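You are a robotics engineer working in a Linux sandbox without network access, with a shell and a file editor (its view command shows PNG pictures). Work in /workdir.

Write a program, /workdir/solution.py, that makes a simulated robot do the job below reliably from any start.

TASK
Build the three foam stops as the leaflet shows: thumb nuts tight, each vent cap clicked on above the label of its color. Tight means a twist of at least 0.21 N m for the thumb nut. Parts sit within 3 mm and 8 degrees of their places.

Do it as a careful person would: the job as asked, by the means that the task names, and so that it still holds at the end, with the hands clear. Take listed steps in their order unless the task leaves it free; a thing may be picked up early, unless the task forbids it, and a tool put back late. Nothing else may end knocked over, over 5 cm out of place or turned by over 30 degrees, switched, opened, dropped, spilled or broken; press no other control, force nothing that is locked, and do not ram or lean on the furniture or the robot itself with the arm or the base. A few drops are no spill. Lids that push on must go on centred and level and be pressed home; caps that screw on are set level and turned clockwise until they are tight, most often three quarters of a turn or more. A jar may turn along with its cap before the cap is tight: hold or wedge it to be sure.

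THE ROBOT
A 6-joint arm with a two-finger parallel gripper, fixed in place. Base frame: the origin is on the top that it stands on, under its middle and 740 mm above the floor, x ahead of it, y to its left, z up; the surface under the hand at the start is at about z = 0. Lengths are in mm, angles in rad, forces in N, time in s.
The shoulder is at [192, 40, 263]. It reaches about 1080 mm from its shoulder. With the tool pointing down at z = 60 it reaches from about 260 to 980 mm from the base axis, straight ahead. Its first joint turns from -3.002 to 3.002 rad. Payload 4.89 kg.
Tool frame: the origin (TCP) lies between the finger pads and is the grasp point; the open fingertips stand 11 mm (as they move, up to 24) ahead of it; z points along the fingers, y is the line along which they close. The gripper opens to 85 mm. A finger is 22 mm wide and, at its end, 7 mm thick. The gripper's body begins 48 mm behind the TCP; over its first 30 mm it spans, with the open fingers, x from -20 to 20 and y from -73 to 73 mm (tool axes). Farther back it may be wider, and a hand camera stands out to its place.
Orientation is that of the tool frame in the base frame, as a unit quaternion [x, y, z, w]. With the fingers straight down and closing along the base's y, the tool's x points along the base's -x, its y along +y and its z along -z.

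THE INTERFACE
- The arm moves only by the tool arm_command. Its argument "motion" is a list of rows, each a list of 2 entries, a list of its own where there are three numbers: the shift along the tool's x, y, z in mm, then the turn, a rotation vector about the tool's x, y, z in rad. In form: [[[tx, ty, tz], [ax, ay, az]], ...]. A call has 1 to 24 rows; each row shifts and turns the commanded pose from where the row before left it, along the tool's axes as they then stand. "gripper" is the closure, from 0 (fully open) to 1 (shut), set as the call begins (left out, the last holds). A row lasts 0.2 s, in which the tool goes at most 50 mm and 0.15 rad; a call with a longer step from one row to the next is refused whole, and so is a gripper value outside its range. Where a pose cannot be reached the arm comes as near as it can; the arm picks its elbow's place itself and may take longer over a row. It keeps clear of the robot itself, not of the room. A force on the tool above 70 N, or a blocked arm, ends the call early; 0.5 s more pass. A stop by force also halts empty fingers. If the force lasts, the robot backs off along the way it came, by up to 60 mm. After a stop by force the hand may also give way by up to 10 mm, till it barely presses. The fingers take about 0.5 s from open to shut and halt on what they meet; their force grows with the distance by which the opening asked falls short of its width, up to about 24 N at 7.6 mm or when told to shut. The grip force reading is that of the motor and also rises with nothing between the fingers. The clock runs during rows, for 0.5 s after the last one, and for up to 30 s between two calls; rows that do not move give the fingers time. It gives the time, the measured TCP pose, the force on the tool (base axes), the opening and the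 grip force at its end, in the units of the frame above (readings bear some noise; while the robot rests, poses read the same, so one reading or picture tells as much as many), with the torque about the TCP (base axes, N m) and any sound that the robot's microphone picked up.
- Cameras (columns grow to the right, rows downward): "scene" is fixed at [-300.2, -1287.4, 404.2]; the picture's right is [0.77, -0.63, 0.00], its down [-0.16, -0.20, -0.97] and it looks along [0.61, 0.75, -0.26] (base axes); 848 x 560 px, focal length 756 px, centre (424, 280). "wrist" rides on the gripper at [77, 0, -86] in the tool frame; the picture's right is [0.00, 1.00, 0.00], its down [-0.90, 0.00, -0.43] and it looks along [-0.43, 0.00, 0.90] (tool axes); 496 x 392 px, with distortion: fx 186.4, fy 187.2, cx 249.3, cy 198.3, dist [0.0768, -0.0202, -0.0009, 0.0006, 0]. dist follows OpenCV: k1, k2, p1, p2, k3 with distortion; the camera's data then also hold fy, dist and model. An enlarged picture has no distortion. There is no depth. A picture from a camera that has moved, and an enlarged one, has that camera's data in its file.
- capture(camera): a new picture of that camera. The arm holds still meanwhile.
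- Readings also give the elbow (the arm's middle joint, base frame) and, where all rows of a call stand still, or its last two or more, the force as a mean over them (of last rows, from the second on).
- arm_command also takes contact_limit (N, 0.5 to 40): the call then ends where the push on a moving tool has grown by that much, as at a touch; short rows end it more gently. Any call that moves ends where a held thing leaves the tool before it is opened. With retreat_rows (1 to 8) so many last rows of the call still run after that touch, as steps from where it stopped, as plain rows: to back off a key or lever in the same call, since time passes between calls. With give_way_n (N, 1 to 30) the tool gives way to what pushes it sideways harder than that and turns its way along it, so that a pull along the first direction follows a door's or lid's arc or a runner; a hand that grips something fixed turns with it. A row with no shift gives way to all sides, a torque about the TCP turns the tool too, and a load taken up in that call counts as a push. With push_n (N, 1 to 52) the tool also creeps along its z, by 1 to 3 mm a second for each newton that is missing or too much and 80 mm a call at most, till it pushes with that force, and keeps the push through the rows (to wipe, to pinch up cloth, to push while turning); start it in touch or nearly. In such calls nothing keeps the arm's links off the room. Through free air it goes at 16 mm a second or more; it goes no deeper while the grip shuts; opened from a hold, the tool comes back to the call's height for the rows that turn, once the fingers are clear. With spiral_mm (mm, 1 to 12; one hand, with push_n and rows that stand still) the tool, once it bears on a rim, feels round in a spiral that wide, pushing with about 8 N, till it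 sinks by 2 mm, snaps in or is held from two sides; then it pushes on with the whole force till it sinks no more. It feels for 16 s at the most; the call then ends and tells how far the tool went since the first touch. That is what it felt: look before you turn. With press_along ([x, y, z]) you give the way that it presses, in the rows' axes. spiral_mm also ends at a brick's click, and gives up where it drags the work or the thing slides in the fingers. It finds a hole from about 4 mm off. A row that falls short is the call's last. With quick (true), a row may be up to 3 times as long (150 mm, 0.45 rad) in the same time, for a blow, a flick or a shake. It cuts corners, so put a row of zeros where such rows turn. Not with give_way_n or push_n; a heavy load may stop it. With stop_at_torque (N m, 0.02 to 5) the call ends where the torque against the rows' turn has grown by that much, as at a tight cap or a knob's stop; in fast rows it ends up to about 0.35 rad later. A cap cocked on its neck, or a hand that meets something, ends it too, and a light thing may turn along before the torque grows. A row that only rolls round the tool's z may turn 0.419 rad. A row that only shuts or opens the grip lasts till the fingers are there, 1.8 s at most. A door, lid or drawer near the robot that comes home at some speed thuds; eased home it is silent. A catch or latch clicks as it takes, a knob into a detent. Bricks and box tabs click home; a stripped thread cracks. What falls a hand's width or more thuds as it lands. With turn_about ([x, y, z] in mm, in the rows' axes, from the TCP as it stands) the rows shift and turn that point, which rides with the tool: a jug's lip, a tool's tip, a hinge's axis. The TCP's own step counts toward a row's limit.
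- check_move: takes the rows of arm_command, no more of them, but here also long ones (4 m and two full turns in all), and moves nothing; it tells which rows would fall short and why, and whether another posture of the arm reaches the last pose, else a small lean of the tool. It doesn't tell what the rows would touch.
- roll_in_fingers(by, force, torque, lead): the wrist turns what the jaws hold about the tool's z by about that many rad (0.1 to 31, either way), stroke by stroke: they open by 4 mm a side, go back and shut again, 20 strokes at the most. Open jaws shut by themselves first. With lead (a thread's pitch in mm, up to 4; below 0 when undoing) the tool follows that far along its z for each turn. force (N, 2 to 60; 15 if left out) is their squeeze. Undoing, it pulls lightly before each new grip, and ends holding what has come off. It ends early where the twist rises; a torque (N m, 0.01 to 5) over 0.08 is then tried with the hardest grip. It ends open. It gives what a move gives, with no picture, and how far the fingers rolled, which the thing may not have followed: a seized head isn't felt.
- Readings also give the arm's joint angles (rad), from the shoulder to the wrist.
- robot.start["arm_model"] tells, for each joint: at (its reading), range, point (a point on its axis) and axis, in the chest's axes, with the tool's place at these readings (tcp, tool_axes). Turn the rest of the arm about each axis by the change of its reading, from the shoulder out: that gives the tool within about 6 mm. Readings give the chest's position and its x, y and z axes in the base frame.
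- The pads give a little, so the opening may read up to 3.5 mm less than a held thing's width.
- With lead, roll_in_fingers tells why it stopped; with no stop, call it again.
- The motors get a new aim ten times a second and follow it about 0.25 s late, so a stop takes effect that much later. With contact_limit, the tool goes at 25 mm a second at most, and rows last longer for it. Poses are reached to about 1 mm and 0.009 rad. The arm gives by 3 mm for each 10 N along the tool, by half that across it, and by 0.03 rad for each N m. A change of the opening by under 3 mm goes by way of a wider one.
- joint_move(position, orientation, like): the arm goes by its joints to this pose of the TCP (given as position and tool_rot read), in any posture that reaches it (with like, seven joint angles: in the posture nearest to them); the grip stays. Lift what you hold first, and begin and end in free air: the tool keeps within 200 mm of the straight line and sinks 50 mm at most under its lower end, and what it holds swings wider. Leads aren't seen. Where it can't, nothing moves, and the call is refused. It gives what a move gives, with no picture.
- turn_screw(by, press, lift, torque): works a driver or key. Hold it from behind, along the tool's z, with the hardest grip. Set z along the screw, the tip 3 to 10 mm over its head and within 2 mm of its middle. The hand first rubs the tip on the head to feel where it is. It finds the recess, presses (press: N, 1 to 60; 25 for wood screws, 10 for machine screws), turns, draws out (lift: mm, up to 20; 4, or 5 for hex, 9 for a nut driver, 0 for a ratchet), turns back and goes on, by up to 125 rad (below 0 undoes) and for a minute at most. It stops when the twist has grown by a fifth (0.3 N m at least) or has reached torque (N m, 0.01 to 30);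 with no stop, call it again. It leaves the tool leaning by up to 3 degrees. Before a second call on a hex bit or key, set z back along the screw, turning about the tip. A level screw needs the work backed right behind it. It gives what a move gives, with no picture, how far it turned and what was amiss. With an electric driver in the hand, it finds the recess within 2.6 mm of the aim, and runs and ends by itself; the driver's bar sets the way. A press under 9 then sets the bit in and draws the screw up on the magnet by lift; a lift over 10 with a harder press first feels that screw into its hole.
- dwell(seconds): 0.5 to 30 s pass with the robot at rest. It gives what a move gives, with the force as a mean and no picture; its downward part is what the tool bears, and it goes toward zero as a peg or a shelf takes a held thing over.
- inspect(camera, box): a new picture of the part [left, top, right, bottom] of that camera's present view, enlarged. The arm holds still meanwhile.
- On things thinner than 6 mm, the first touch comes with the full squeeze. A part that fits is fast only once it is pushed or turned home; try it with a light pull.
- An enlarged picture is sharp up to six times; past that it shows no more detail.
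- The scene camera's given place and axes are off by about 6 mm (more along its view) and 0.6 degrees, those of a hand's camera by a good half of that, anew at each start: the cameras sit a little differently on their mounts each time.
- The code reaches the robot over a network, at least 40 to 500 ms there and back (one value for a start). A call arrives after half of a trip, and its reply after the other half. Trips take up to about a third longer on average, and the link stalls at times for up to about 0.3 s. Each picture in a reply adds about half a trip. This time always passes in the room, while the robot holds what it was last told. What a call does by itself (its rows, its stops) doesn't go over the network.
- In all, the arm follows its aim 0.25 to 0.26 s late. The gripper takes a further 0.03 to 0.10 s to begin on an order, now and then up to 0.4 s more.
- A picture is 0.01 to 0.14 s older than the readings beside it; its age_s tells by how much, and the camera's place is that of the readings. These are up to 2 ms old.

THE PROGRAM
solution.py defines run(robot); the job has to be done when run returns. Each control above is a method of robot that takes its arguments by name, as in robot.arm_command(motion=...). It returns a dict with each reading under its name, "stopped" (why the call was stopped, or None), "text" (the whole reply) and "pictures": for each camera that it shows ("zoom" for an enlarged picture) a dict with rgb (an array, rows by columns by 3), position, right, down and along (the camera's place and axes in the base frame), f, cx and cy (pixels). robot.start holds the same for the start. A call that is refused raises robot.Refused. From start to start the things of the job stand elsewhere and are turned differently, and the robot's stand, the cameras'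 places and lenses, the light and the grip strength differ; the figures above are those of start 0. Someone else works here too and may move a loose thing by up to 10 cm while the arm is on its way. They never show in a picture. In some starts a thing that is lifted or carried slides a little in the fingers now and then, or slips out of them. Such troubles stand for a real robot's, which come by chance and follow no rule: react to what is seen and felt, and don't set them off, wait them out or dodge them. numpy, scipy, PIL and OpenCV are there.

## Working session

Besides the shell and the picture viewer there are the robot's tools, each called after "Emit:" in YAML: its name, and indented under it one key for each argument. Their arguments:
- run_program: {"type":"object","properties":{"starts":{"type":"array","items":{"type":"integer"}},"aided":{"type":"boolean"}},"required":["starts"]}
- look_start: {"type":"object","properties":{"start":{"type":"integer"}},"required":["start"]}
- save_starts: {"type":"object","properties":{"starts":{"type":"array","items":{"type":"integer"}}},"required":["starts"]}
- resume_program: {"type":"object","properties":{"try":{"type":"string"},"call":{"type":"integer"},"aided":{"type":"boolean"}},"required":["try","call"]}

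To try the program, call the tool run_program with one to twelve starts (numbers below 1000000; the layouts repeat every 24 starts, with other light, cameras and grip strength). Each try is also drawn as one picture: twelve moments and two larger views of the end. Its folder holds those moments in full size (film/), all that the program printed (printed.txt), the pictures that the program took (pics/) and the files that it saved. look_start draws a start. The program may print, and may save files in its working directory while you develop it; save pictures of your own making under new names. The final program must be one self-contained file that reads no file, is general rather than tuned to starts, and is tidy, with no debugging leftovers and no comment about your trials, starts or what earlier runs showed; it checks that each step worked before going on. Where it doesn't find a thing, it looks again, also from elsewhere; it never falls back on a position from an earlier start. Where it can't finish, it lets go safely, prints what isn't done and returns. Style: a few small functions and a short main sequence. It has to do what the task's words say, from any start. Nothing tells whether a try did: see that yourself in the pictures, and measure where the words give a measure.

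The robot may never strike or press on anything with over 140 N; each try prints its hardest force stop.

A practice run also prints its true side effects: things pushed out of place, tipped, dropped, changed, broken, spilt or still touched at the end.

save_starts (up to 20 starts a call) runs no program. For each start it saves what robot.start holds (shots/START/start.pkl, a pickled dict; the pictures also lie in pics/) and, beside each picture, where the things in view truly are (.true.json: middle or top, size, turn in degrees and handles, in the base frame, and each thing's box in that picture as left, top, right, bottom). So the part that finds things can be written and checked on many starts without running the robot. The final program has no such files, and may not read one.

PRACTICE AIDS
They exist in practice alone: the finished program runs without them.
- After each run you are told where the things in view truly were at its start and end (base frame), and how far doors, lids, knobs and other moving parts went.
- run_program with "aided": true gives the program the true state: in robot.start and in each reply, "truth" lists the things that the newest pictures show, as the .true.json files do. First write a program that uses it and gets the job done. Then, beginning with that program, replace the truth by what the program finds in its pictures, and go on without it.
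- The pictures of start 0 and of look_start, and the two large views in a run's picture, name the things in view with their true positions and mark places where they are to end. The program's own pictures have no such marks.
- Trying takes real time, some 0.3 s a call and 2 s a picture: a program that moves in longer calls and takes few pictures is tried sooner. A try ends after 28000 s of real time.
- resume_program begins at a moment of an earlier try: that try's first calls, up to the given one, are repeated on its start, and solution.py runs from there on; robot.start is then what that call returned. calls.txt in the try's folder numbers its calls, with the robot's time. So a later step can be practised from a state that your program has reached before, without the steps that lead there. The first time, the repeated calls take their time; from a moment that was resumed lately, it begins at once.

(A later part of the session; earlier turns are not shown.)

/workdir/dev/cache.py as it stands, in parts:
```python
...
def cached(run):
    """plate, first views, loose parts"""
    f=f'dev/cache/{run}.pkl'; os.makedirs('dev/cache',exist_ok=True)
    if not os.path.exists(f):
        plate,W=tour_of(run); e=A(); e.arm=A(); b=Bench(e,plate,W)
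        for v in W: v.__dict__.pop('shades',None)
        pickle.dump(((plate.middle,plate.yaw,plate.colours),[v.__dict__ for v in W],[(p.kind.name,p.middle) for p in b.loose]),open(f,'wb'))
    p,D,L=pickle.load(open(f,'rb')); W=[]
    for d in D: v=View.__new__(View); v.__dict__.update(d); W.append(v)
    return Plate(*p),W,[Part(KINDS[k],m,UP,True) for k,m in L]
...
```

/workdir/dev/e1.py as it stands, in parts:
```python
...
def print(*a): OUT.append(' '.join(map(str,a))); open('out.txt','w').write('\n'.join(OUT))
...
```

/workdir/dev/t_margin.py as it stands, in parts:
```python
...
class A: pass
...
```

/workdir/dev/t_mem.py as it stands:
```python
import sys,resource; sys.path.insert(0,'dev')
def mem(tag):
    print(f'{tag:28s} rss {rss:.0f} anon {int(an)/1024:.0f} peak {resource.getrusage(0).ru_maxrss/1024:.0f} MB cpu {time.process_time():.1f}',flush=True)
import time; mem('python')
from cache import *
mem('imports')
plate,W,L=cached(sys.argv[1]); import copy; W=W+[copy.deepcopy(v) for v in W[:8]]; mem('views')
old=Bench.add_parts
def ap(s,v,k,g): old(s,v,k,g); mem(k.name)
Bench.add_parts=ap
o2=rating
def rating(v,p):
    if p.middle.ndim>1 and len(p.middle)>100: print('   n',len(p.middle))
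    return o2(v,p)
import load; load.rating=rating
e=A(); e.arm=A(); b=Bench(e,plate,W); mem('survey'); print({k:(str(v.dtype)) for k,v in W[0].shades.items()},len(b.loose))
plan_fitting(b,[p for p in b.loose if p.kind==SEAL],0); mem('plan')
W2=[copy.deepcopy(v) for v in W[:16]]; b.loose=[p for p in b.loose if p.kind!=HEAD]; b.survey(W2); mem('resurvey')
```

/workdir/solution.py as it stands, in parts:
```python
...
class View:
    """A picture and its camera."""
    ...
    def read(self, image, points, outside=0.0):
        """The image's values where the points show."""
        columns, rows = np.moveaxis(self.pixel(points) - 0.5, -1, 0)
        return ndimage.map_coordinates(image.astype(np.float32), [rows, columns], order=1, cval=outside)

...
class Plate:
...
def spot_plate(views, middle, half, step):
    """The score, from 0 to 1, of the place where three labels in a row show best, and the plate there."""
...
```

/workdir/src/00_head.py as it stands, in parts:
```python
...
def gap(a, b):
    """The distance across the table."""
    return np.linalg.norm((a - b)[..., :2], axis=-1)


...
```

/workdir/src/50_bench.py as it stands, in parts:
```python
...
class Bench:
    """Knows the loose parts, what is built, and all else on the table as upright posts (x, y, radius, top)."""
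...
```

```bash
cd /workdir && cat src/50_bench.py src/55_plan.py
```

```text
# ---------------------------------------------------------------- what stands where

def shares(views, ground, *shades):
    """For each shade, the share of the views that show it at each place."""
    shown = [view.shows(ground) for view in views]
    for shade in shades:
        votes = sum(seen & (view.read(view.shade(shade), ground) > 0.5) for view, seen in zip(views, shown))
        yield votes / np.maximum(sum(shown), 1)


def table_top(bare):
    """The cells within the outline of the largest stretch of bare table."""
    stretches, count = ndimage.label(ndimage.binary_opening(bare, np.ones((5, 5))))
    if not count:
        raise Unfinished("the table does not show in the pictures")
    largest = stretches == np.bincount(stretches[stretches > 0]).argmax()
    return cv2.fillConvexPoly(np.zeros(bare.shape, np.uint8), cv2.convexHull(np.argwhere(largest.T)), 1) > 0


def clutter_heights(covered, wood, paper):
    """The seals' rail is low and a leaflet's stand slopes up; all else counts as the taller the wider it is."""
    depth = CELL * ndimage.distance_transform_edt(ndimage.binary_opening(covered, np.ones((3, 3))))
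    patches, count = ndimage.label(depth)
    rail, leaflet = (ndimage.mean(share, patches, range(count + 1))[patches] > 0.3 for share in (wood, paper))
    rail &= np.isin(patches, patches[depth > 20])
    behind = CELL * np.cumsum(ndimage.maximum_filter1d(leaflet & (depth > 0), 99, axis=0), axis=1)
    heights = [0, np.where(depth > 20, SEAL.rest, 1), np.minimum(35 + 1.7 * behind, 270)]
    return np.select([depth == 0, rail, leaflet], heights, np.minimum(50 + 1.4 * depth, 240))


def same_place(part, others):
    """How many of the others are such a part at this place."""
    return sum(other.kind == part.kind and gap(part.middle, other.middle) < 15 for other in others)


class Bench:
    """Knows the loose parts, what is built, and all else on the table as upright posts (x, y, radius, top)."""

    def __init__(self, eyes, plate, views):
        self.eyes, self.arm, self.plate, self.first_views = eyes, eyes.arm, plate, views
        self.built = [[], [], []]       # the kinds on each rod
        self.loose, self.mistaken, self.homes = [], [], []
        self.grip, self.on_rod, self.failed_axes = None, False, []      # of the step under way
        self.survey(views)
        self.homes = list(self.loose)

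    def steps(self):
        """The parts in the leaflet's order, with their stations."""
        rounds = [[kind] * 3 for kind in (SEAL, FLOAT, TUBE, HEAD, NUT)] + [[CAPS[c] for c in self.plate.colours]]
        return [(kind, station) for kinds in rounds for station, kind in enumerate(kinds)]

    def missing(self):
        return [(kind, station) for kind, station in self.steps() if kind not in self.built[station]]

    def forget(self, part):
        self.loose = [other for other in self.loose if other is not part]

    def floor(self, places):
        return LABEL_Z * self.plate.covers(places)

    def on_station(self, kind, station, foot):
        """Such a part, upright on this station's rod with its foot at that height."""
        return Part.standing(kind, self.plate.rod(station) + foot * UP)

    def survey(self, views):
        """Keeps the parts that still show where they were, seeks the rest, and maps all else."""
        along, across = np.mgrid[-640:641:CELL, -320:521:CELL]
        ground = self.plate.point(along[..., None], across[..., None])
        bare, wood, paper = shares(views, ground, "table", "wood", "paper")
        table = table_top(bare > 0)
        self.loose = [part for part in self.loose if part.known and rating(views, part) > 0.35]
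        for kind in (TUBE, FLOAT, HEAD, SEAL, *CAPS.values(), NUT):
            self.add_parts(views, kind, ground[table] + self.floor(ground[table])[:, None] * UP)
        self.add_clutter(ground, table & (bare == 0), wood, paper)
        from_edge = CELL * ndimage.distance_transform_edt(np.pad(table, 1))[1:-1, 1:-1]
        handy = (from_edge > 80) & (abs(gap(ground, SHOULDER) - 580) < 180) & (ground[..., 0] > 160)
        self.inland = ground[::8, ::8][handy[::8, ::8]]

    def add_parts(self, views, kind, ground):
        """At first the parts stand ready; later they may lie in any way, but hardly where something else showed."""
        first = views is self.first_views
        wanted = sum(other == kind for other, _ in self.missing()) - sum(part.kind == kind for part in self.loose)
        homes = [home for home in self.homes if home.kind == kind and not same_place(home, self.mistaken)]
        overlooked = len(homes) < sum(other == kind for other, _ in self.steps())
        models = [Part.standing(kind, kind.rest * UP)] if first else postures(kind, 8)
        found = [pair for model in models if wanted for pair in spot_parts(views, model, ground)]
        for score, part in sorted(found, key=lambda pair: 0.4 * same_place(pair[1], self.mistaken) - pair[0]):
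            taken = any(gap(part.middle, near.middle) < 0.7 * (kind.radius + near.kind.radius) for near in self.loose)
            expected = same_place(part, homes) or (overlooked and part.axis[2] == 1)
            likely = expected or rating(self.first_views, part) < score - 0.2
            if wanted and score > (0.6 if first else 0.45) and likely and not taken:
                self.loose.append(part)
                wanted -= 1

    def add_clutter(self, ground, covered, wood, paper):
        """Turns what hides the table into posts, but for the loose parts."""
        plate = self.plate.covers(ground)
        for part in self.loose:
            covered &= (gap(ground, part.middle) > part.extent + 14) | (part.kind == SEAL and part.known)
        tops = np.where(plate, LABEL_Z, clutter_heights(covered & ~plate, wood, paper))
        chosen = (tops > 0) & (~ndimage.binary_erosion(tops > 0) | ((np.indices(tops.shape) % 4).sum(0) == 0))
        posts = np.column_stack([ground[chosen][:, :2], np.full(chosen.sum(), CELL / 2), tops[chosen]])
        self.fixed = np.vstack([posts, stand_posts()])
        self.arm.tall = self.fixed[self.fixed[:, 3] > 150]

    def station_posts(self, station):
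        """The rod, the spigot, the body, the parts on them, and the two hose barbs."""
        rod, shapes = self.plate.rod(station), [(5, ROD_TOP), (19, SPIGOT_TOP), (28, SEAL.seat)]
        shapes += [(kind.radius, kind.seat + kind.height) for kind in self.built[station]]
        barbs = [[*(rod + 40 * flat(self.plate.yaw + turn))[:2], 12, 28] for turn in (1.1, 2.05)]
        return [[*rod[:2], radius, top] for radius, top in shapes] + barbs

    def posts(self, but_part=None, but_station=None):
        parts = [[*part.middle[:2], part.extent, part.top] for part in self.loose if part is not but_part]
        stations = [self.station_posts(station) for station in range(3) if station != but_station]
        return np.vstack([self.fixed, *parts, *stations])

    def free_places(self, kind):
        """Where to set such a part down: a seal on its rail, others near the plate where there is room."""
        if kind == SEAL:
            pegs = [home.foot for home in self.homes if home.kind == SEAL]
            return [peg for peg in pegs if all(gap(peg, part.foot) > 45 for part in self.loose)]
        posts = self.posts()
        room = (cdist(self.inland[:, :2], posts[:, :2]) - posts[:, 2]).min(1)
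        return self.inland[np.argsort(gap(self.inland, self.plate.middle) / 6 - np.minimum(room, 120))[:12:4]]


# ---------------------------------------------------------------- choosing how to hold a part

HEADINGS = np.radians(np.arange(0, 360, 7.5))
FITTING_LEANS = (0.0, 0.15, 0.3, 0.4, 0.5, 0.6, 0.7, 0.8, 0.9)
RIGHTING_LEANS = (0.0, 0.3, -0.3, 0.5, -0.5, -0.6, -0.7, 0.7, 0.85, 0.95, 1.05)


@dataclass(frozen=True)
class Grip:
    kind: Kind
    middle: np.ndarray      # of the part, in the tool's frame
    lean: float             # of the hand, at which the part is upright

    def carry_z(self, axes):
        """The TCP's height at which the part passes over the rods."""
        return CARRY_FOOT + self.kind.height / 2 - (axes @ self.middle)[2]


def usual_grip(kind, lean):
    """The grip on a part that stands ready: by the lower corner of the fingertips."""
    beside_corner = 11 * max(1 - lean / 0.85, 0) * np.cos(lean)
    from_corner = np.array([beside_corner, 0, kind.height / 2 - kind.tips]) @ orientation(0.0, lean)
    return Grip(kind, np.array([-11, 0, finger_reach(2 * kind.radius)]) + from_corner, lean)


@cache
def low_grip(kind, lean, stances):
    """The surest grip whose fingertips clear the floor at each stance (the hand's lean, the middle's height)."""
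    x, back = np.mgrid[-20:21, -30:20:0.5].reshape(2, -1)
    line = np.linspace(*kind.waist, 40)[:, None]
    on_pad = (abs(x + line * np.sin(lean)) < 10) & (abs(back + line * np.cos(lean) - 11) < 10.5)
    worth = np.minimum(on_pad.mean(0) * (np.ptp(line) + 4), 14) - np.hypot(x, back - 6) / 10
    for tilt, height in stances:
        worth[height - 11 * abs(np.sin(tilt)) - x * np.sin(tilt) - back * np.cos(tilt) < 1] = -np.inf
    best = worth.argmax()
    if worth[best] > 2.5:
        return Grip(kind, np.array([x[best], 0, finger_reach(2 * kind.radius) - back[best]]), lean)


def shortfall(grip):
    """How far over its seat a part must be let go, lest the hand meet the rod's tip."""
    points = (hand_points(2 * grip.kind.radius) - grip.middle) @ orientation(0.0, grip.lean).T
    over_rod = points[gap(points, 0) < 7.5][:, 2].min(initial=ROD_TOP) + grip.kind.height / 2
    return max(ROD_TOP + 2 - grip.kind.seat - over_rod, 0)


def awkwardness(grip, tcp, axes, posts, near):
    """The cost of a pose: for the arm's strain, and for little room round its links or round the hand."""
    low = posture(tcp, axes)
    if not (low and posture(at_z(tcp, max(CARRY_Z, grip.carry_z(axes))), axes)):
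        return np.inf
    (strain, balls), hand = low, hand_points(2 * grip.kind.radius + GAPE)
    points = tcp + hand @ axes.T
    low_points = points[points[:, 2] < near[:, 3].max(initial=0) + 20]
    by_hand = min(clearance(low_points, 0, near), points[hand[:, 2] < -45, 2].min())
    by_links = min(clearance(balls[:, :3], balls[:, 3], posts[posts[:, 3] > 20]), (balls[:, 2] - balls[:, 3]).min())
    if min(by_hand, by_links) < -5:
        return np.inf
    return strain + max(12 - by_hand, 0) ** 2 / 6 + max(30 - by_links, 0) ** 2 / 20


def best_axes(bench, grip, middle, lean, posts, headings=HEADINGS):
    """The least awkward of these headings for holding the part at this place: its cost, and the tool's axes."""
    near, best = posts[gap(posts[:, :3], middle) - posts[:, 2] < 220], (np.inf, None)
    for heading in headings:
        axes = orientation(heading, lean)
        cost = awkwardness(grip, middle - axes @ grip.middle, axes, posts, near)
        cost += 20 * sum(np.linalg.norm(turn_between(axes, other)) < 0.25 for other in bench.failed_axes)
        best = min(best, (cost, axes), key=cost_of)
    return best


def plan_fitting(bench, parts, station):
    """The easiest of these parts, the grip on it, and the tool's axes for picking it up and for putting it on."""
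    kind, best = parts[0].kind, (HOPELESS, None)
    seat = bench.on_station(kind, station, kind.seat)
    parts = sorted(parts, key=lambda part: part.middle @ flat(bench.plate.yaw))     # like the stations: short ways
    for lean in sorted(FITTING_LEANS, key=lambda lean: abs(lean - kind.lean)):
        grip = usual_grip(kind, lean)
        cost = 10 * abs(lean - kind.lean) + shortfall(grip) * (1.0 if kind == SEAL else 0.1)
        if cost < best[0]:
            put_cost, put_axes = best_axes(bench, grip, seat.middle, lean, bench.posts(but_station=station))
            for rank, part in enumerate(parts):
                pick_cost, pick_axes = best_axes(bench, grip, part.middle, lean, bench.posts(but_part=part))
                total = cost + pick_cost + put_cost + 3 * rank
                best = min(best, (total, (part, grip, pick_axes, put_axes)), key=cost_of)
    return best[1]


def resting_height(kind, tilt):
    return kind.height / 2 if abs(np.cos(tilt)) > 0.7 else kind.radius


def plan_resting(bench, grip, lean):
    """Where and how to set the held part down with the hand at this lean: the cost, the tool's axes, its middle."""
    posts, best = bench.posts(), (np.inf, None, None)
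    for place in bench.free_places(grip.kind):
        middle = place + resting_height(grip.kind, grip.lean - lean) * UP
        best = min(best, (*best_axes(bench, grip, middle, lean, posts, HEADINGS[::2]), middle), key=cost_of)
    return best


def righting_grips(part, heading, lean):
    """Grips on a fallen part with this hand, each with the lean for setting it down and the tilt that is then left."""
    kind, along = part.kind, part.axis @ orientation(heading, lean)
    upright = np.arctan2(along[0], -along[2])
    upright = wrap(2 * upright) / 2 if kind.reversible else upright
    for tilt in [0] if kind == SEAL else np.pi / 2 * np.array([0, 1, -1, 2]):
        down = wrap(upright - tilt)
        stances = (lean, part.middle[2] - part.lowest()), (down, resting_height(kind, tilt) + kind.rest)
        grip = -0.75 < down < 1.1 and low_grip(kind, upright, stances)
        if grip:
            yield grip, down, tilt


def plan_righting(bench, part):
    """The grip on a fallen part, the tool's axes for picking it up, and the lean at which to set it down.

    It is set down upright if that can be done in one go; else on its side, or at least where there is more room.
    """
    posts, toward, picks, best = bench.posts(but_part=part), bearing_of(part.axis), [], (HOPELESS, None)
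    choices = [HEADINGS] if abs(part.axis[2]) > 0.996 else [[toward], [toward + np.pi]]
    for headings, lean in product(choices, RIGHTING_LEANS):
        for grip, down, tilt in righting_grips(part, headings[0], lean):
            cost, axes = best_axes(bench, grip, part.middle, lean, posts, headings)
            picks.append((cost + 20 * abs(tilt) + 3 * (lean ** 2 + down ** 2), grip, axes, down))
    for cost, grip, axes, down in sorted(picks, key=cost_of):
        if cost < best[0]:
            best = min(best, (cost + plan_resting(bench, grip, down)[0], (grip, axes, down)), key=cost_of)
    return best[1]
```

```bash
cd /workdir && cat src/60_build.py
```

```text
# ---------------------------------------------------------------- handling a part

def holding(bench):
    return bench.grip is not None and -4 < bench.arm.opening - 2 * bench.grip.kind.radius < 2


def hover_height(bench, part, goal, axes):
    """How far over its goal the open hand is still clear of the part and of all that stands near."""
    hand, posts = goal + hand_points(2 * part.kind.radius + GAPE) @ axes.T, bench.posts(but_part=part)
    near, height = posts[gap(posts[:, :3], goal) - posts[:, 2] < 220], part.top + 15 - hand[:, 2].min()
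    while clearance(hand + height * UP, 0, near) < 8:
        height += 10
    return height


def pick(bench, part, grip, axes):
    """Grips the part, after a last close look if it stands ready."""
    arm, goal = bench.arm, part.middle - axes @ grip.middle
    hover = hover_height(bench, part, way_out(goal, axes), axes) * UP
    arm.travel(way_out(goal, axes) + hover + 25 * UP, axes, gripper=closure(2 * part.kind.radius + GAPE))
    if part.known:
        seen, quality = fit_part([bench.eyes.close(part.box(12))], part, ACROSS)
        if quality < 0.5:
            bench.forget(part)
            raise Setback("it is not where it was")
        part.middle, goal = seen.middle, seen.middle - axes @ grip.middle
    arm.line(way_out(goal, axes) + hover, axes)
    if arm.feel(way_out(goal, axes), axes, 6):
        arm.settle(goal, axes)
    if arm.tcp[2] > goal[2] + 4:
        raise Setback("the fingers met something beside it")
    bench.forget(part)
    arm.grip(0)
    bench.grip = replace(grip, middle=(part.middle - arm.tcp) @ axes * [1, 0, 1])
    if not holding(bench):
        raise Setback("the fingers missed it")


def carry(bench, middle, axes):
    """Brings the held part's middle to this place, passing over the rods."""
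    arm, grip = bench.arm, bench.grip
    goal = middle - axes @ grip.middle
    arm.travel(goal, axes, height=max(grip.carry_z(axes), grip.carry_z(arm.axes)))
    if not holding(bench):
        raise Setback("it slipped out of the fingers")
    return goal


def let_go(bench):
    """Opens the fingers a little and lifts the hand clear."""
    arm, bench.grip = bench.arm, None
    arm.grip(arm.opening + 12)
    arm.lift(CARRY_Z)


def set_down(bench, lean):
    """Sets the held part down on a free place, with the hand at this lean."""
    grip = bench.grip
    _, axes, middle = plan_resting(bench, grip, lean)
    if axes is None:
        raise Setback("there is no room to set it down")
    goal = carry(bench, middle + 30 * UP, axes)
    if bench.arm.line(goal - 18 * UP, axes, contact_limit=4):
        bench.arm.follow([(goal - depth * UP, axes) for depth in range(20, 35)], contact_limit=3)
    let_go(bench)
    bench.loose.append(Part(grip.kind, middle, axes @ orientation(0.0, grip.lean)[2]))


def sink(bench, goal, axes, slack):
    """Lowers the tool to about the goal; where the held part bears on something before, feels round for the hole."""
    arm = bench.arm
    for spiral in (4, 7, None):
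        arm.feel(at_z(arm.aim, goal[2]), axes, 12)
        if not holding(bench):
            raise Setback("it slipped out of the fingers")
        if arm.tcp[2] < goal[2] + slack:
            return
        if spiral and arm.push(10, spiral_mm=spiral):
            arm.line(at_z(goal, arm.tcp[2] + 3), axes)
    raise Setback("it did not go all the way on")


def put_on(bench, station, axes):
    """Carries the held part to its rod, lowers it till it bears on its seat, and lets it go."""
    arm, kind = bench.arm, bench.grip.kind
    over = carry(bench, bench.on_station(kind, station, ROD_TOP + 6).middle, axes)
    arm.settle(over, axes)
    base, seat = over - (ROD_TOP + 6) * UP, kind.seat + max(shortfall(bench.grip), -kind.tips)
    if kind in (SEAL, TUBE) and seat < SPIGOT_TOP:
        sink(bench, base + (SPIGOT_TOP + 5) * UP, axes, 8)
        arm.settle(base + (SPIGOT_TOP + 5) * UP, axes)
    sink(bench, base + (seat - 2) * UP, axes, 5.5)
    if kind in CAPS.values():
        arm.push(15)
    let_go(bench)


def widest_stroke(arm, tcp):
    """The tool's axes at the start of the widest turn that it can make here, pointing down, and that turn."""
    headings = wrist_and_azimuth(tcp, orientation(0.0, 0.0))[1] + np.pi + np.arange(2.6, -2.7, -0.2)
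    stretches, _ = ndimage.label([arm.fits(tcp, orientation(heading, 0.0)) for heading in headings])
    lengths = np.bincount(stretches, minlength=2)[1:]
    if lengths.max() < 5:
        raise Unfinished("the hand has no room to turn a thumb nut")
    headings = headings[stretches == lengths.argmax() + 1]
    return orientation(headings[0], 0.0), np.ptp(headings)


def twist_home(arm, stroke):
    """Twists in ever longer jerks, which slipping fingers pass on best; gives the most that the wrist felt."""
    jerks, felt = 0.1 * 1.25 ** np.arange(11), 0.0
    for jerk in jerks[np.cumsum(jerks) < stroke]:
        if felt < FIRM:
            arm.roll(jerk)
            felt = max(felt, arm.reply["wrist_torque"][2])
    return felt


def tighten(bench, station):
    """Runs the nut down stroke by stroke, and twists it till it was felt firm once or tight twice."""
    arm, goal = bench.arm, bench.plate.rod(station) + (NUT_TIPS + finger_reach(2 * NUT.radius)) * UP
    axes, stroke = widest_stroke(arm, goal)
    arm.travel(goal + 30 * UP, axes, gripper=closure(2 * NUT.radius + 12))
    start, down, proofs = arm.reply["joint angles"][-1], False, 0
    for _ in range(int(50 / stroke) + 8):
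        if not (arm.feel(goal, axes, 8) and arm.settle(goal, axes)):
            raise Setback("the fingers met something beside it")
        arm.grip(0)
        if abs(arm.opening - 2 * NUT.radius) > 4:
            raise Setback("the fingers missed it")
        if down:
            felt = twist_home(arm, stroke)
            down, proofs = felt > TIGHT / 2, proofs + (felt > TIGHT) + (felt >= FIRM)
        else:
            down = not arm.roll(stroke, lead=THREAD, stop_at_torque=TIGHT / 2)
        if proofs >= 2:
            return let_go(bench)
        arm.grip(2 * NUT.radius + 12)
        arm.roll(start - arm.reply["joint angles"][-1])
    raise Setback("it did not come tight")


def click(bench, station, kind):
    """Presses a cap home with the shut fingertips."""
    arm, grip = bench.arm, Grip(kind, np.array([0, 0, finger_reach(0) + kind.height / 2]), 0.0)
    cap = bench.on_station(kind, station, kind.seat)
    axes = best_axes(bench, grip, cap.middle, 0.0, bench.posts(but_station=station))[1]
    if axes is None:
        raise Unfinished("the hand can't get over a vent cap")
    goal = cap.middle - axes @ grip.middle
    arm.travel(goal + 15 * UP, axes, gripper=1.0)
    if not arm.line(goal - 4 * UP, axes, contact_limit=5):
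        arm.push(25)
    arm.line(goal + 25 * UP, axes)
    if not arm.snapped:
        raise Setback("it did not click")


# ---------------------------------------------------------------- the steps

def examine(bench, part):
    """Takes a close look at a part whose posture is in doubt, and stands it up if need be."""
    kind, views = part.kind, bench.eyes.round_about(part, bench.posts(but_part=part))
    bench.forget(part)
    seen, quality = find_posture(views, part, bench.floor(part.middle)) if views else (None, 0)
    if quality < 0.45:
        return bench.mistaken.append(part)
    bench.loose.append(seen)
    seen.known = seen.axis[2] > 0.99 and (kind != SEAL or abs(seen.foot[2] - SEAL.rest) < 3)
    if seen.known:
        seen.axis = UP
    else:
        right(bench, seen)


def right(bench, part):
    """Picks up a part that has fallen or is hemmed in, and sets it down better."""
    plan = plan_righting(bench, part)
    if plan is None:
        raise Unfinished(f"the {part.kind.name} lies where the hand can't get at it")
    grip, axes, lean = plan
    part.known = False
    pick(bench, part, grip, axes)
    set_down(bench, lean)


def fit(bench, kind, station):
    """Takes such a part, standing it up first if it has fallen, and puts it on."""
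    for _ in range(8):
        parts = sorted((part for part in bench.loose if part.kind == kind), key=lambda part: part.known)
        if not parts:
            raise Setback("none was found")
        plan = parts[0].known and plan_fitting(bench, parts, station)
        if plan:
            part, grip, pick_axes, put_axes = plan
            pick(bench, part, grip, pick_axes)
            return put_on(bench, station, put_axes)
        (right if parts[0].known else examine)(bench, parts[0])
    raise Setback("it would not stand up")


def look_at_rod(bench, kind, station):
    """Such a part as it shows on this rod, on its seat or hanging above; None if none does."""
    seat = bench.on_station(kind, station, kind.seat)
    views = bench.eyes.round_about(seat, bench.posts(but_station=station))
    guesses = [replace(seat, middle=seat.middle + rise * UP) for rise in (0, 6, 12)]
    for size, way in product((0.5, 1), flat(HEADINGS[::6])) if kind == SEAL else ():
        guesses.append(Part(kind, seat.middle + size * (11 * UP + 15 * way), unit(UP + size * way / 2)))
    seen, quality = max((fit_part(views, guess, ANY_WAY) for guess in guesses if views), key=quality_of, default=(0, 0))
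    if quality > 0.45 and gap(seen.middle, seat.middle) < 22 and seen.middle[2] > seat.middle[2] - 8:
        return seen


def square_up(bench, kind, station):
    """Shuts the fingers about the rod from two sides, so that a part that hangs there drops onto its seat."""
    arm, grip = bench.arm, usual_grip(kind, kind.lean * 1.4)
    middle, posts = bench.on_station(kind, station, kind.seat).middle, bench.posts(but_station=station)
    for diagonal in bench.plate.yaw + np.radians([45, -45]):
        axes = best_axes(bench, grip, middle, grip.lean, posts, diagonal + np.radians([-15, 0, 15, 165, 180, 195]))[1]
        if axes is not None:
            goal = middle - axes @ grip.middle
            arm.travel(at_z(goal, CARRY_Z), axes, gripper=0.0)
            if arm.feel(goal, axes, 6):
                arm.grip(2 * kind.radius + 8)
                arm.grip(2 * kind.radius)
            let_go(bench)


def check_seat(bench, kind, station):
    """Tells whether such a part shows on this rod; if it hangs above its seat, sees to that."""
    seen = look_at_rod(bench, kind, station)
    if seen and seen.middle[2] > kind.seat + kind.height / 2 + 3:
        bench.on_rod = True
        square_up(bench, kind, station)
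        raise Setback("it hung above its seat")
    return bool(seen)


def recover(bench, kind, station):
    """Frees the hand after a setback, and finds out whether the part is on its rod all the same."""
    arm, grip = bench.arm, bench.grip
    middle = arm.tcp + arm.axes @ grip.middle if grip else arm.tcp
    at_rod, foot = gap(middle, bench.plate.rod(station)) < 30, middle[2] - kind.height / 2
    threaded = bool(grip) and at_rod and foot < ROD_TOP - 3
    if holding(bench) and not (threaded and foot < kind.seat + 20):
        return set_down(bench, np.clip(grip.lean, -0.7, 1.05))
    let_go(bench)
    if at_rod:
        bench.on_rod = check_seat(bench, kind, station) or threaded


def attempt_step(bench, kind, station, attempt):
    """Does what is left of the step; after a setback, first finds out how things stand."""
    if attempt:
        recover(bench, kind, station)
    if attempt and not bench.on_rod:
        bench.survey(list(tour(bench.eyes, bench.plate, 0.15 * (attempt % 4 - 1))))
    if not bench.on_rod:
        fit(bench, kind, station)
        bench.on_rod = True
        if kind == SEAL:    # it can tip in the fingers unfelt
            check_seat(bench, kind, station)
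    if kind == NUT:
        tighten(bench, station)
    if kind in CAPS.values() and not bench.arm.snapped:
        click(bench, station, kind)


def do_step(bench, kind, station):
    """Puts one part on, and makes it fast if it is a nut or a cap."""
    bench.arm.snapped, bench.on_rod, bench.failed_axes = False, False, []
    for attempt in range(ATTEMPTS):
        try:
            attempt_step(bench, kind, station, attempt)
            return bench.built[station].append(kind)
        except Setback as setback:
            print(f"{kind.name}, foam stop {station + 1}: {setback}")
            bench.failed_axes.append(bench.arm.axes)
    raise Unfinished(f"the {kind.name} could not be put on")


def withdraw(bench):
    """Lowers whatever is held till it rests, lets it go, and lifts the hand clear."""
    arm = bench.arm
    if holding(bench):
        with suppress(Setback):
            arm.feel(at_z(arm.aim, 0), arm.aim_axes, 4)
    with suppress(Setback):
        let_go(bench)
        arm.lift(300)


def run(robot):
    eyes, bench = Eyes(Arm(robot)), None
    try:
        bench = Bench(eyes, *measure_plate(eyes, find_plate(eyes)))
        for kind, station in bench.steps():
            do_step(bench, kind, station)
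        print("The three foam stops are built.")
    except (Unfinished, robot.Refused) as reason:
        left = [f"{kind.name} on foam stop {station + 1}" for kind, station in bench.missing()] if bench else ["all"]
        print(f"Stopped: {reason}. Not done: {', '.join(left)}.")
    if bench:
        withdraw(bench)
```

```bash
cd /workdir && cat dev/load.py dev/build.sh && sed -i 's/print({k:(str(v.dtype)) for k,v in W\[0\].shades.items()},len(b.loose))/print(len(b.loose))/' dev/t_mem.py && timeout 500 python dev/t_mem.py 021_start18 2>&1 | grep -v '   n ' | tail -32; ls dev/cache | wc -l; free -m; nproc
```

```text
import glob,pickle,json,sys,time
for f in sorted(glob.glob('/workdir/src/*.py')): exec(compile(open(f).read(),f,'exec'))
np.set_printoptions(precision=1,suppress=True,linewidth=220)
def truth(s):
    T={}
    for f in glob.glob(f'/workdir/shots/{s}/pics/*.true.json'):
        for t in json.load(open(f))['things']: T[(t['name'],tuple(t['centre']))]=t
    return list(T.values())
def logof(run): return pickle.load(open(f'/workdir/runs/{run}/log.pkl','rb'))
KN={'chamber seal':SEAL,'float':FLOAT,'sight tube':TUBE,'chamber head':HEAD,'thumb nut':NUT,**{k.name:k for k in CAPS.values()}}
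def tourdata(s,run=None):
    L=logof(run or f'008_start{s}'); m,y,c,mount=pickle.load(open(f'/workdir/dev/cal_{s}.pkl','rb'))
    W=[View(r['pictures']['wrist']).remount(mount) for n,k,r in L if n=='capture'][1:]
    return L,Plate(m,y,c),mount,W
KINDS={k.name:k for k in KN.values()}
def notes(run): return pickle.load(open(f'/workdir/runs/{run}/notes.pkl','rb'))
def calof(run):
    c=[k for t,i,k in notes(run) if t=='cal'][-1]; return Plate(c['middle'],c['yaw'],c['colours']),c['mount']
def tname(k): return {'seal':'chamber seal','head':'chamber head'}.get(k.name,k.name)
def first_tour(run):
    L=logof(run); plate,mount=calof(run); i1=[i for t,i,k in notes(run) if t=='cal'][-1]
    W=[View(r['pictures']['wrist']).remount(mount) for n,k,r in L[:i1+1] if n=='capture' and 'wrist' in r['pictures']][-24:]
    return plate,W
RUNS=['009_start%d'%s for s in (0,1,2,6,7,9)]+['010_start%d'%s for s in (0,2,3,4,5,8)]
def ground_of(plate,views):
    along, across = np.mgrid[-640:641:4, -320:481:4]
    ground = plate.point(along[..., None], across[..., None])
    bare=sum(v.shows(ground)&(v.read(v.shades['table'],ground)>0.5) for v in views)
    table = cv2.fillConvexPoly(np.zeros(bare.shape, np.uint8), cv2.convexHull(np.argwhere(bare.T)), 1) > 0
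    return ground,table
#!/bin/bash
cd /workdir
if [ -z "$1" ]; then cat src/*.py > solution.py; else (cat src/*.py dev/hook.py; echo "$2"; cat $1) > solution.py; fi
python -c "exec(open('/workdir/solution.py').read())" && wc -l solution.py
python                       rss 11 anon 3 peak 11 MB cpu 0.0
imports                      rss 94 anon 45 peak 94 MB cpu 0.6
views                        rss 112 anon 63 peak 112 MB cpu 0.6
sight tube                   rss 176 anon 122 peak 190 MB cpu 5.9
float                        rss 180 anon 126 peak 190 MB cpu 7.5
head                         rss 201 anon 147 peak 201 MB cpu 10.0
seal                         rss 209 anon 155 peak 209 MB cpu 11.3
red vent cap                 rss 209 anon 155 peak 209 MB cpu 12.0
green vent cap               rss 209 anon 155 peak 209 MB cpu 12.7
orange vent cap              rss 200 anon 146 peak 209 MB cpu 13.7
thumb nut                    rss 200 anon 146 peak 209 MB cpu 15.5
survey                       rss 199 anon 145 peak 209 MB cpu 15.6
18
plan                         rss 199 anon 145 peak 209 MB cpu 16.0
sight tube                   rss 199 anon 145 peak 209 MB cpu 17.5
float                        rss 199 anon 145 peak 209 MB cpu 17.5
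head                         rss 217 anon 163 peak 217 MB cpu 30.8
seal                         rss 217 anon 163 peak 217 MB cpu 30.9
red vent cap                 rss 217 anon 163 peak 217 MB cpu 30.9
green vent cap               rss 217 anon 163 peak 217 MB cpu 30.9
orange vent cap              rss 217 anon 163 peak 217 MB cpu 30.9
thumb nut                    rss 217 anon 163 peak 217 MB cpu 30.9
resurvey                     rss 217 anon 163 peak 217 MB cpu 30.9
37
               total        used        free      shared  buff/cache   available
Mem:            3984         362        3340          13         506        3622
Swap:              0           0           0
2
```

```bash
cd /workdir && cat > dev/t_same.py <<'E'
import sys; sys.path.insert(0,'dev')
from cache import *
import glob,resource,time,warnings
warnings.simplefilter('error',DeprecationWarning)
runs=sorted(os.path.basename(f)[:-4] for f in glob.glob('dev/cache/*.pkl'))
for run in runs[int(sys.argv[1])::2]:
    plate,W,L=cached(run); e=A(); e.arm=A(); t=time.process_time(); b=Bench(e,plate,W)
    d=[min([gap(p.middle,q.middle) for q in b.loose if q.kind==p.kind],default=999) for p in L]
    print(run,len(W),len(L),len(b.loose),'max diff %.2f'%max(d),'cpu %.0f'%(time.process_time()-t),'peak',resource.getrusage(0).ru_maxrss//1024,flush=True)
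E
(timeout 560 python dev/t_same.py 0 > /tmp/s0.txt 2>&1 & timeout 560 python dev/t_same.py 1 > /tmp/s1.txt 2>&1; wait); cat /tmp/s0.txt /tmp/s1.txt
```

```text
016_start0 12 18 18 max diff 0.00 cpu 5 peak 175
016_start2 12 18 18 max diff 0.00 cpu 6 peak 189
016_start7 24 18 18 max diff 0.00 cpu 10 peak 214
018_start24 23 18 18 max diff 0.15 cpu 9 peak 223
018_start27 24 18 18 max diff 0.00 cpu 10 peak 223
018_start29 24 18 18 max diff 0.00 cpu 11 peak 226
018_start32 24 18 18 max diff 0.00 cpu 11 peak 226
019_start26 24 18 18 max diff 0.00 cpu 12 peak 227
019_start48 24 18 18 max diff 0.00 cpu 10 peak 227
019_start53 24 18 18 max diff 0.00 cpu 10 peak 227
020_start12 24 18 18 max diff 0.00 cpu 10 peak 228
020_start14 24 18 18 max diff 0.00 cpu 10 peak 228
020_start16 24 18 18 max diff 0.00 cpu 10 peak 230
021_start18 24 18 18 max diff 0.00 cpu 12 peak 230
021_start20 22 18 18 max diff 0.00 cpu 12 peak 230
021_start23 24 18 18 max diff 2.46 cpu 12 peak 230
Traceback (most recent call last):
  File "/workdir/dev/t_same.py", line 7, in <module>
    plate,W,L=cached(run); e=A(); e.arm=A(); t=time.process_time(); b=Bench(e,plate,W)
              ~~~~~~^^^^^
  File "/workdir/dev/cache.py", line 11, in cached
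    for d in D: v=View.__new__(View); v.__dict__.update(d); W.append(v)
                                      ~~~~~~~~~~~~~~~~~^^^
TypeError: cannot convert dictionary update sequence element #0 to a sequence
016_start11 12 18 18 max diff 0.00 cpu 6 peak 176
016_start6 13 18 18 max diff 0.72 cpu 6 peak 193
016_start9 13 17 18 max diff 0.27 cpu 6 peak 194
018_start25 23 18 18 max diff 0.00 cpu 10 peak 219
018_start28 24 18 18 max diff 0.00 cpu 11 peak 225
018_start31 24 18 18 max diff 0.00 cpu 9 peak 227
018_start34 24 18 18 max diff 0.00 cpu 10 peak 227
019_start30 24 18 18 max diff 0.00 cpu 10 peak 227
019_start52 24 18 18 max diff 0.00 cpu 10 peak 227
019_start57 24 18 18 max diff 0.00 cpu 12 peak 228
020_start13 24 18 18 max diff 0.00 cpu 12 peak 228
020_start15 24 18 18 max diff 0.00 cpu 10 peak 228
020_start17 24 18 18 max diff 0.00 cpu 10 peak 228
021_start19 24 17 18 max diff 0.00 cpu 13 peak 228
021_start21 24 18 18 max diff 0.00 cpu 10 peak 228
021_start37 24 18 18 max diff 0.00 cpu 10 peak 230
Traceback (most recent call last):
  File "/workdir/dev/t_same.py", line 7, in <module>
    plate,W,L=cached(run); e=A(); e.arm=A(); t=time.process_time(); b=Bench(e,plate,W)
              ~~~~~~^^^^^
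  File "/workdir/dev/cache.py", line 11, in cached
    for d in D: v=View.__new__(View); v.__dict__.update(d); W.append(v)
                                      ~~~~~~~~~~~~~~~~~^^^
TypeError: cannot convert dictionary update sequence element #0 to a sequence
```

```bash
cd /workdir && ls dev/cache | grep -v _start; cat > /tmp/cmp.py <<'E'
import glob,pickle,sys
import numpy as np
def load(d):
    import types; m=types.ModuleType('m'+d.replace('/','_')); sys.modules[m.__name__]=m
    exec(''.join(open(f).read() for f in sorted(glob.glob(d+'/*.py'))),m.__dict__); return m
class A: pass
res=[]
for run in ['021_start23','016_start6']:
  res=[]
  for d in ['dev/src_v3','src']:
    m=load(d); p,D,L=pickle.load(open(f'dev/cache/{run}.pkl','rb')); W=[]
    for x in D: v=m.View.__new__(m.View); v.__dict__.update(x); W.append(v)
    e=A(); e.arm=A(); b=m.Bench(e,m.Plate(*p),W); s,pl=m.spot_plate(W[:1],b.plate.middle,260,2)
    res.append((np.array([q.middle for q in b.loose]),b.fixed,np.r_[s,pl.middle,pl.yaw]))
  print(run,[float(abs(a-b).max()) for a,b in zip(*res)])
E
python /tmp/cmp.py; dev/build.sh; awk 'length>120' solution.py; python -m pyflakes solution.py 2>&1 | head; cp solution.py dev/clean_v4.py; cp -r src dev/src_v4
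```

```text
plates.pkl
021_start23 [0.0, 0.0, 0.0]
016_start6 [0.0, 0.0, 0.0]
1351 solution.py
python3.13: No module named pyflakes
```

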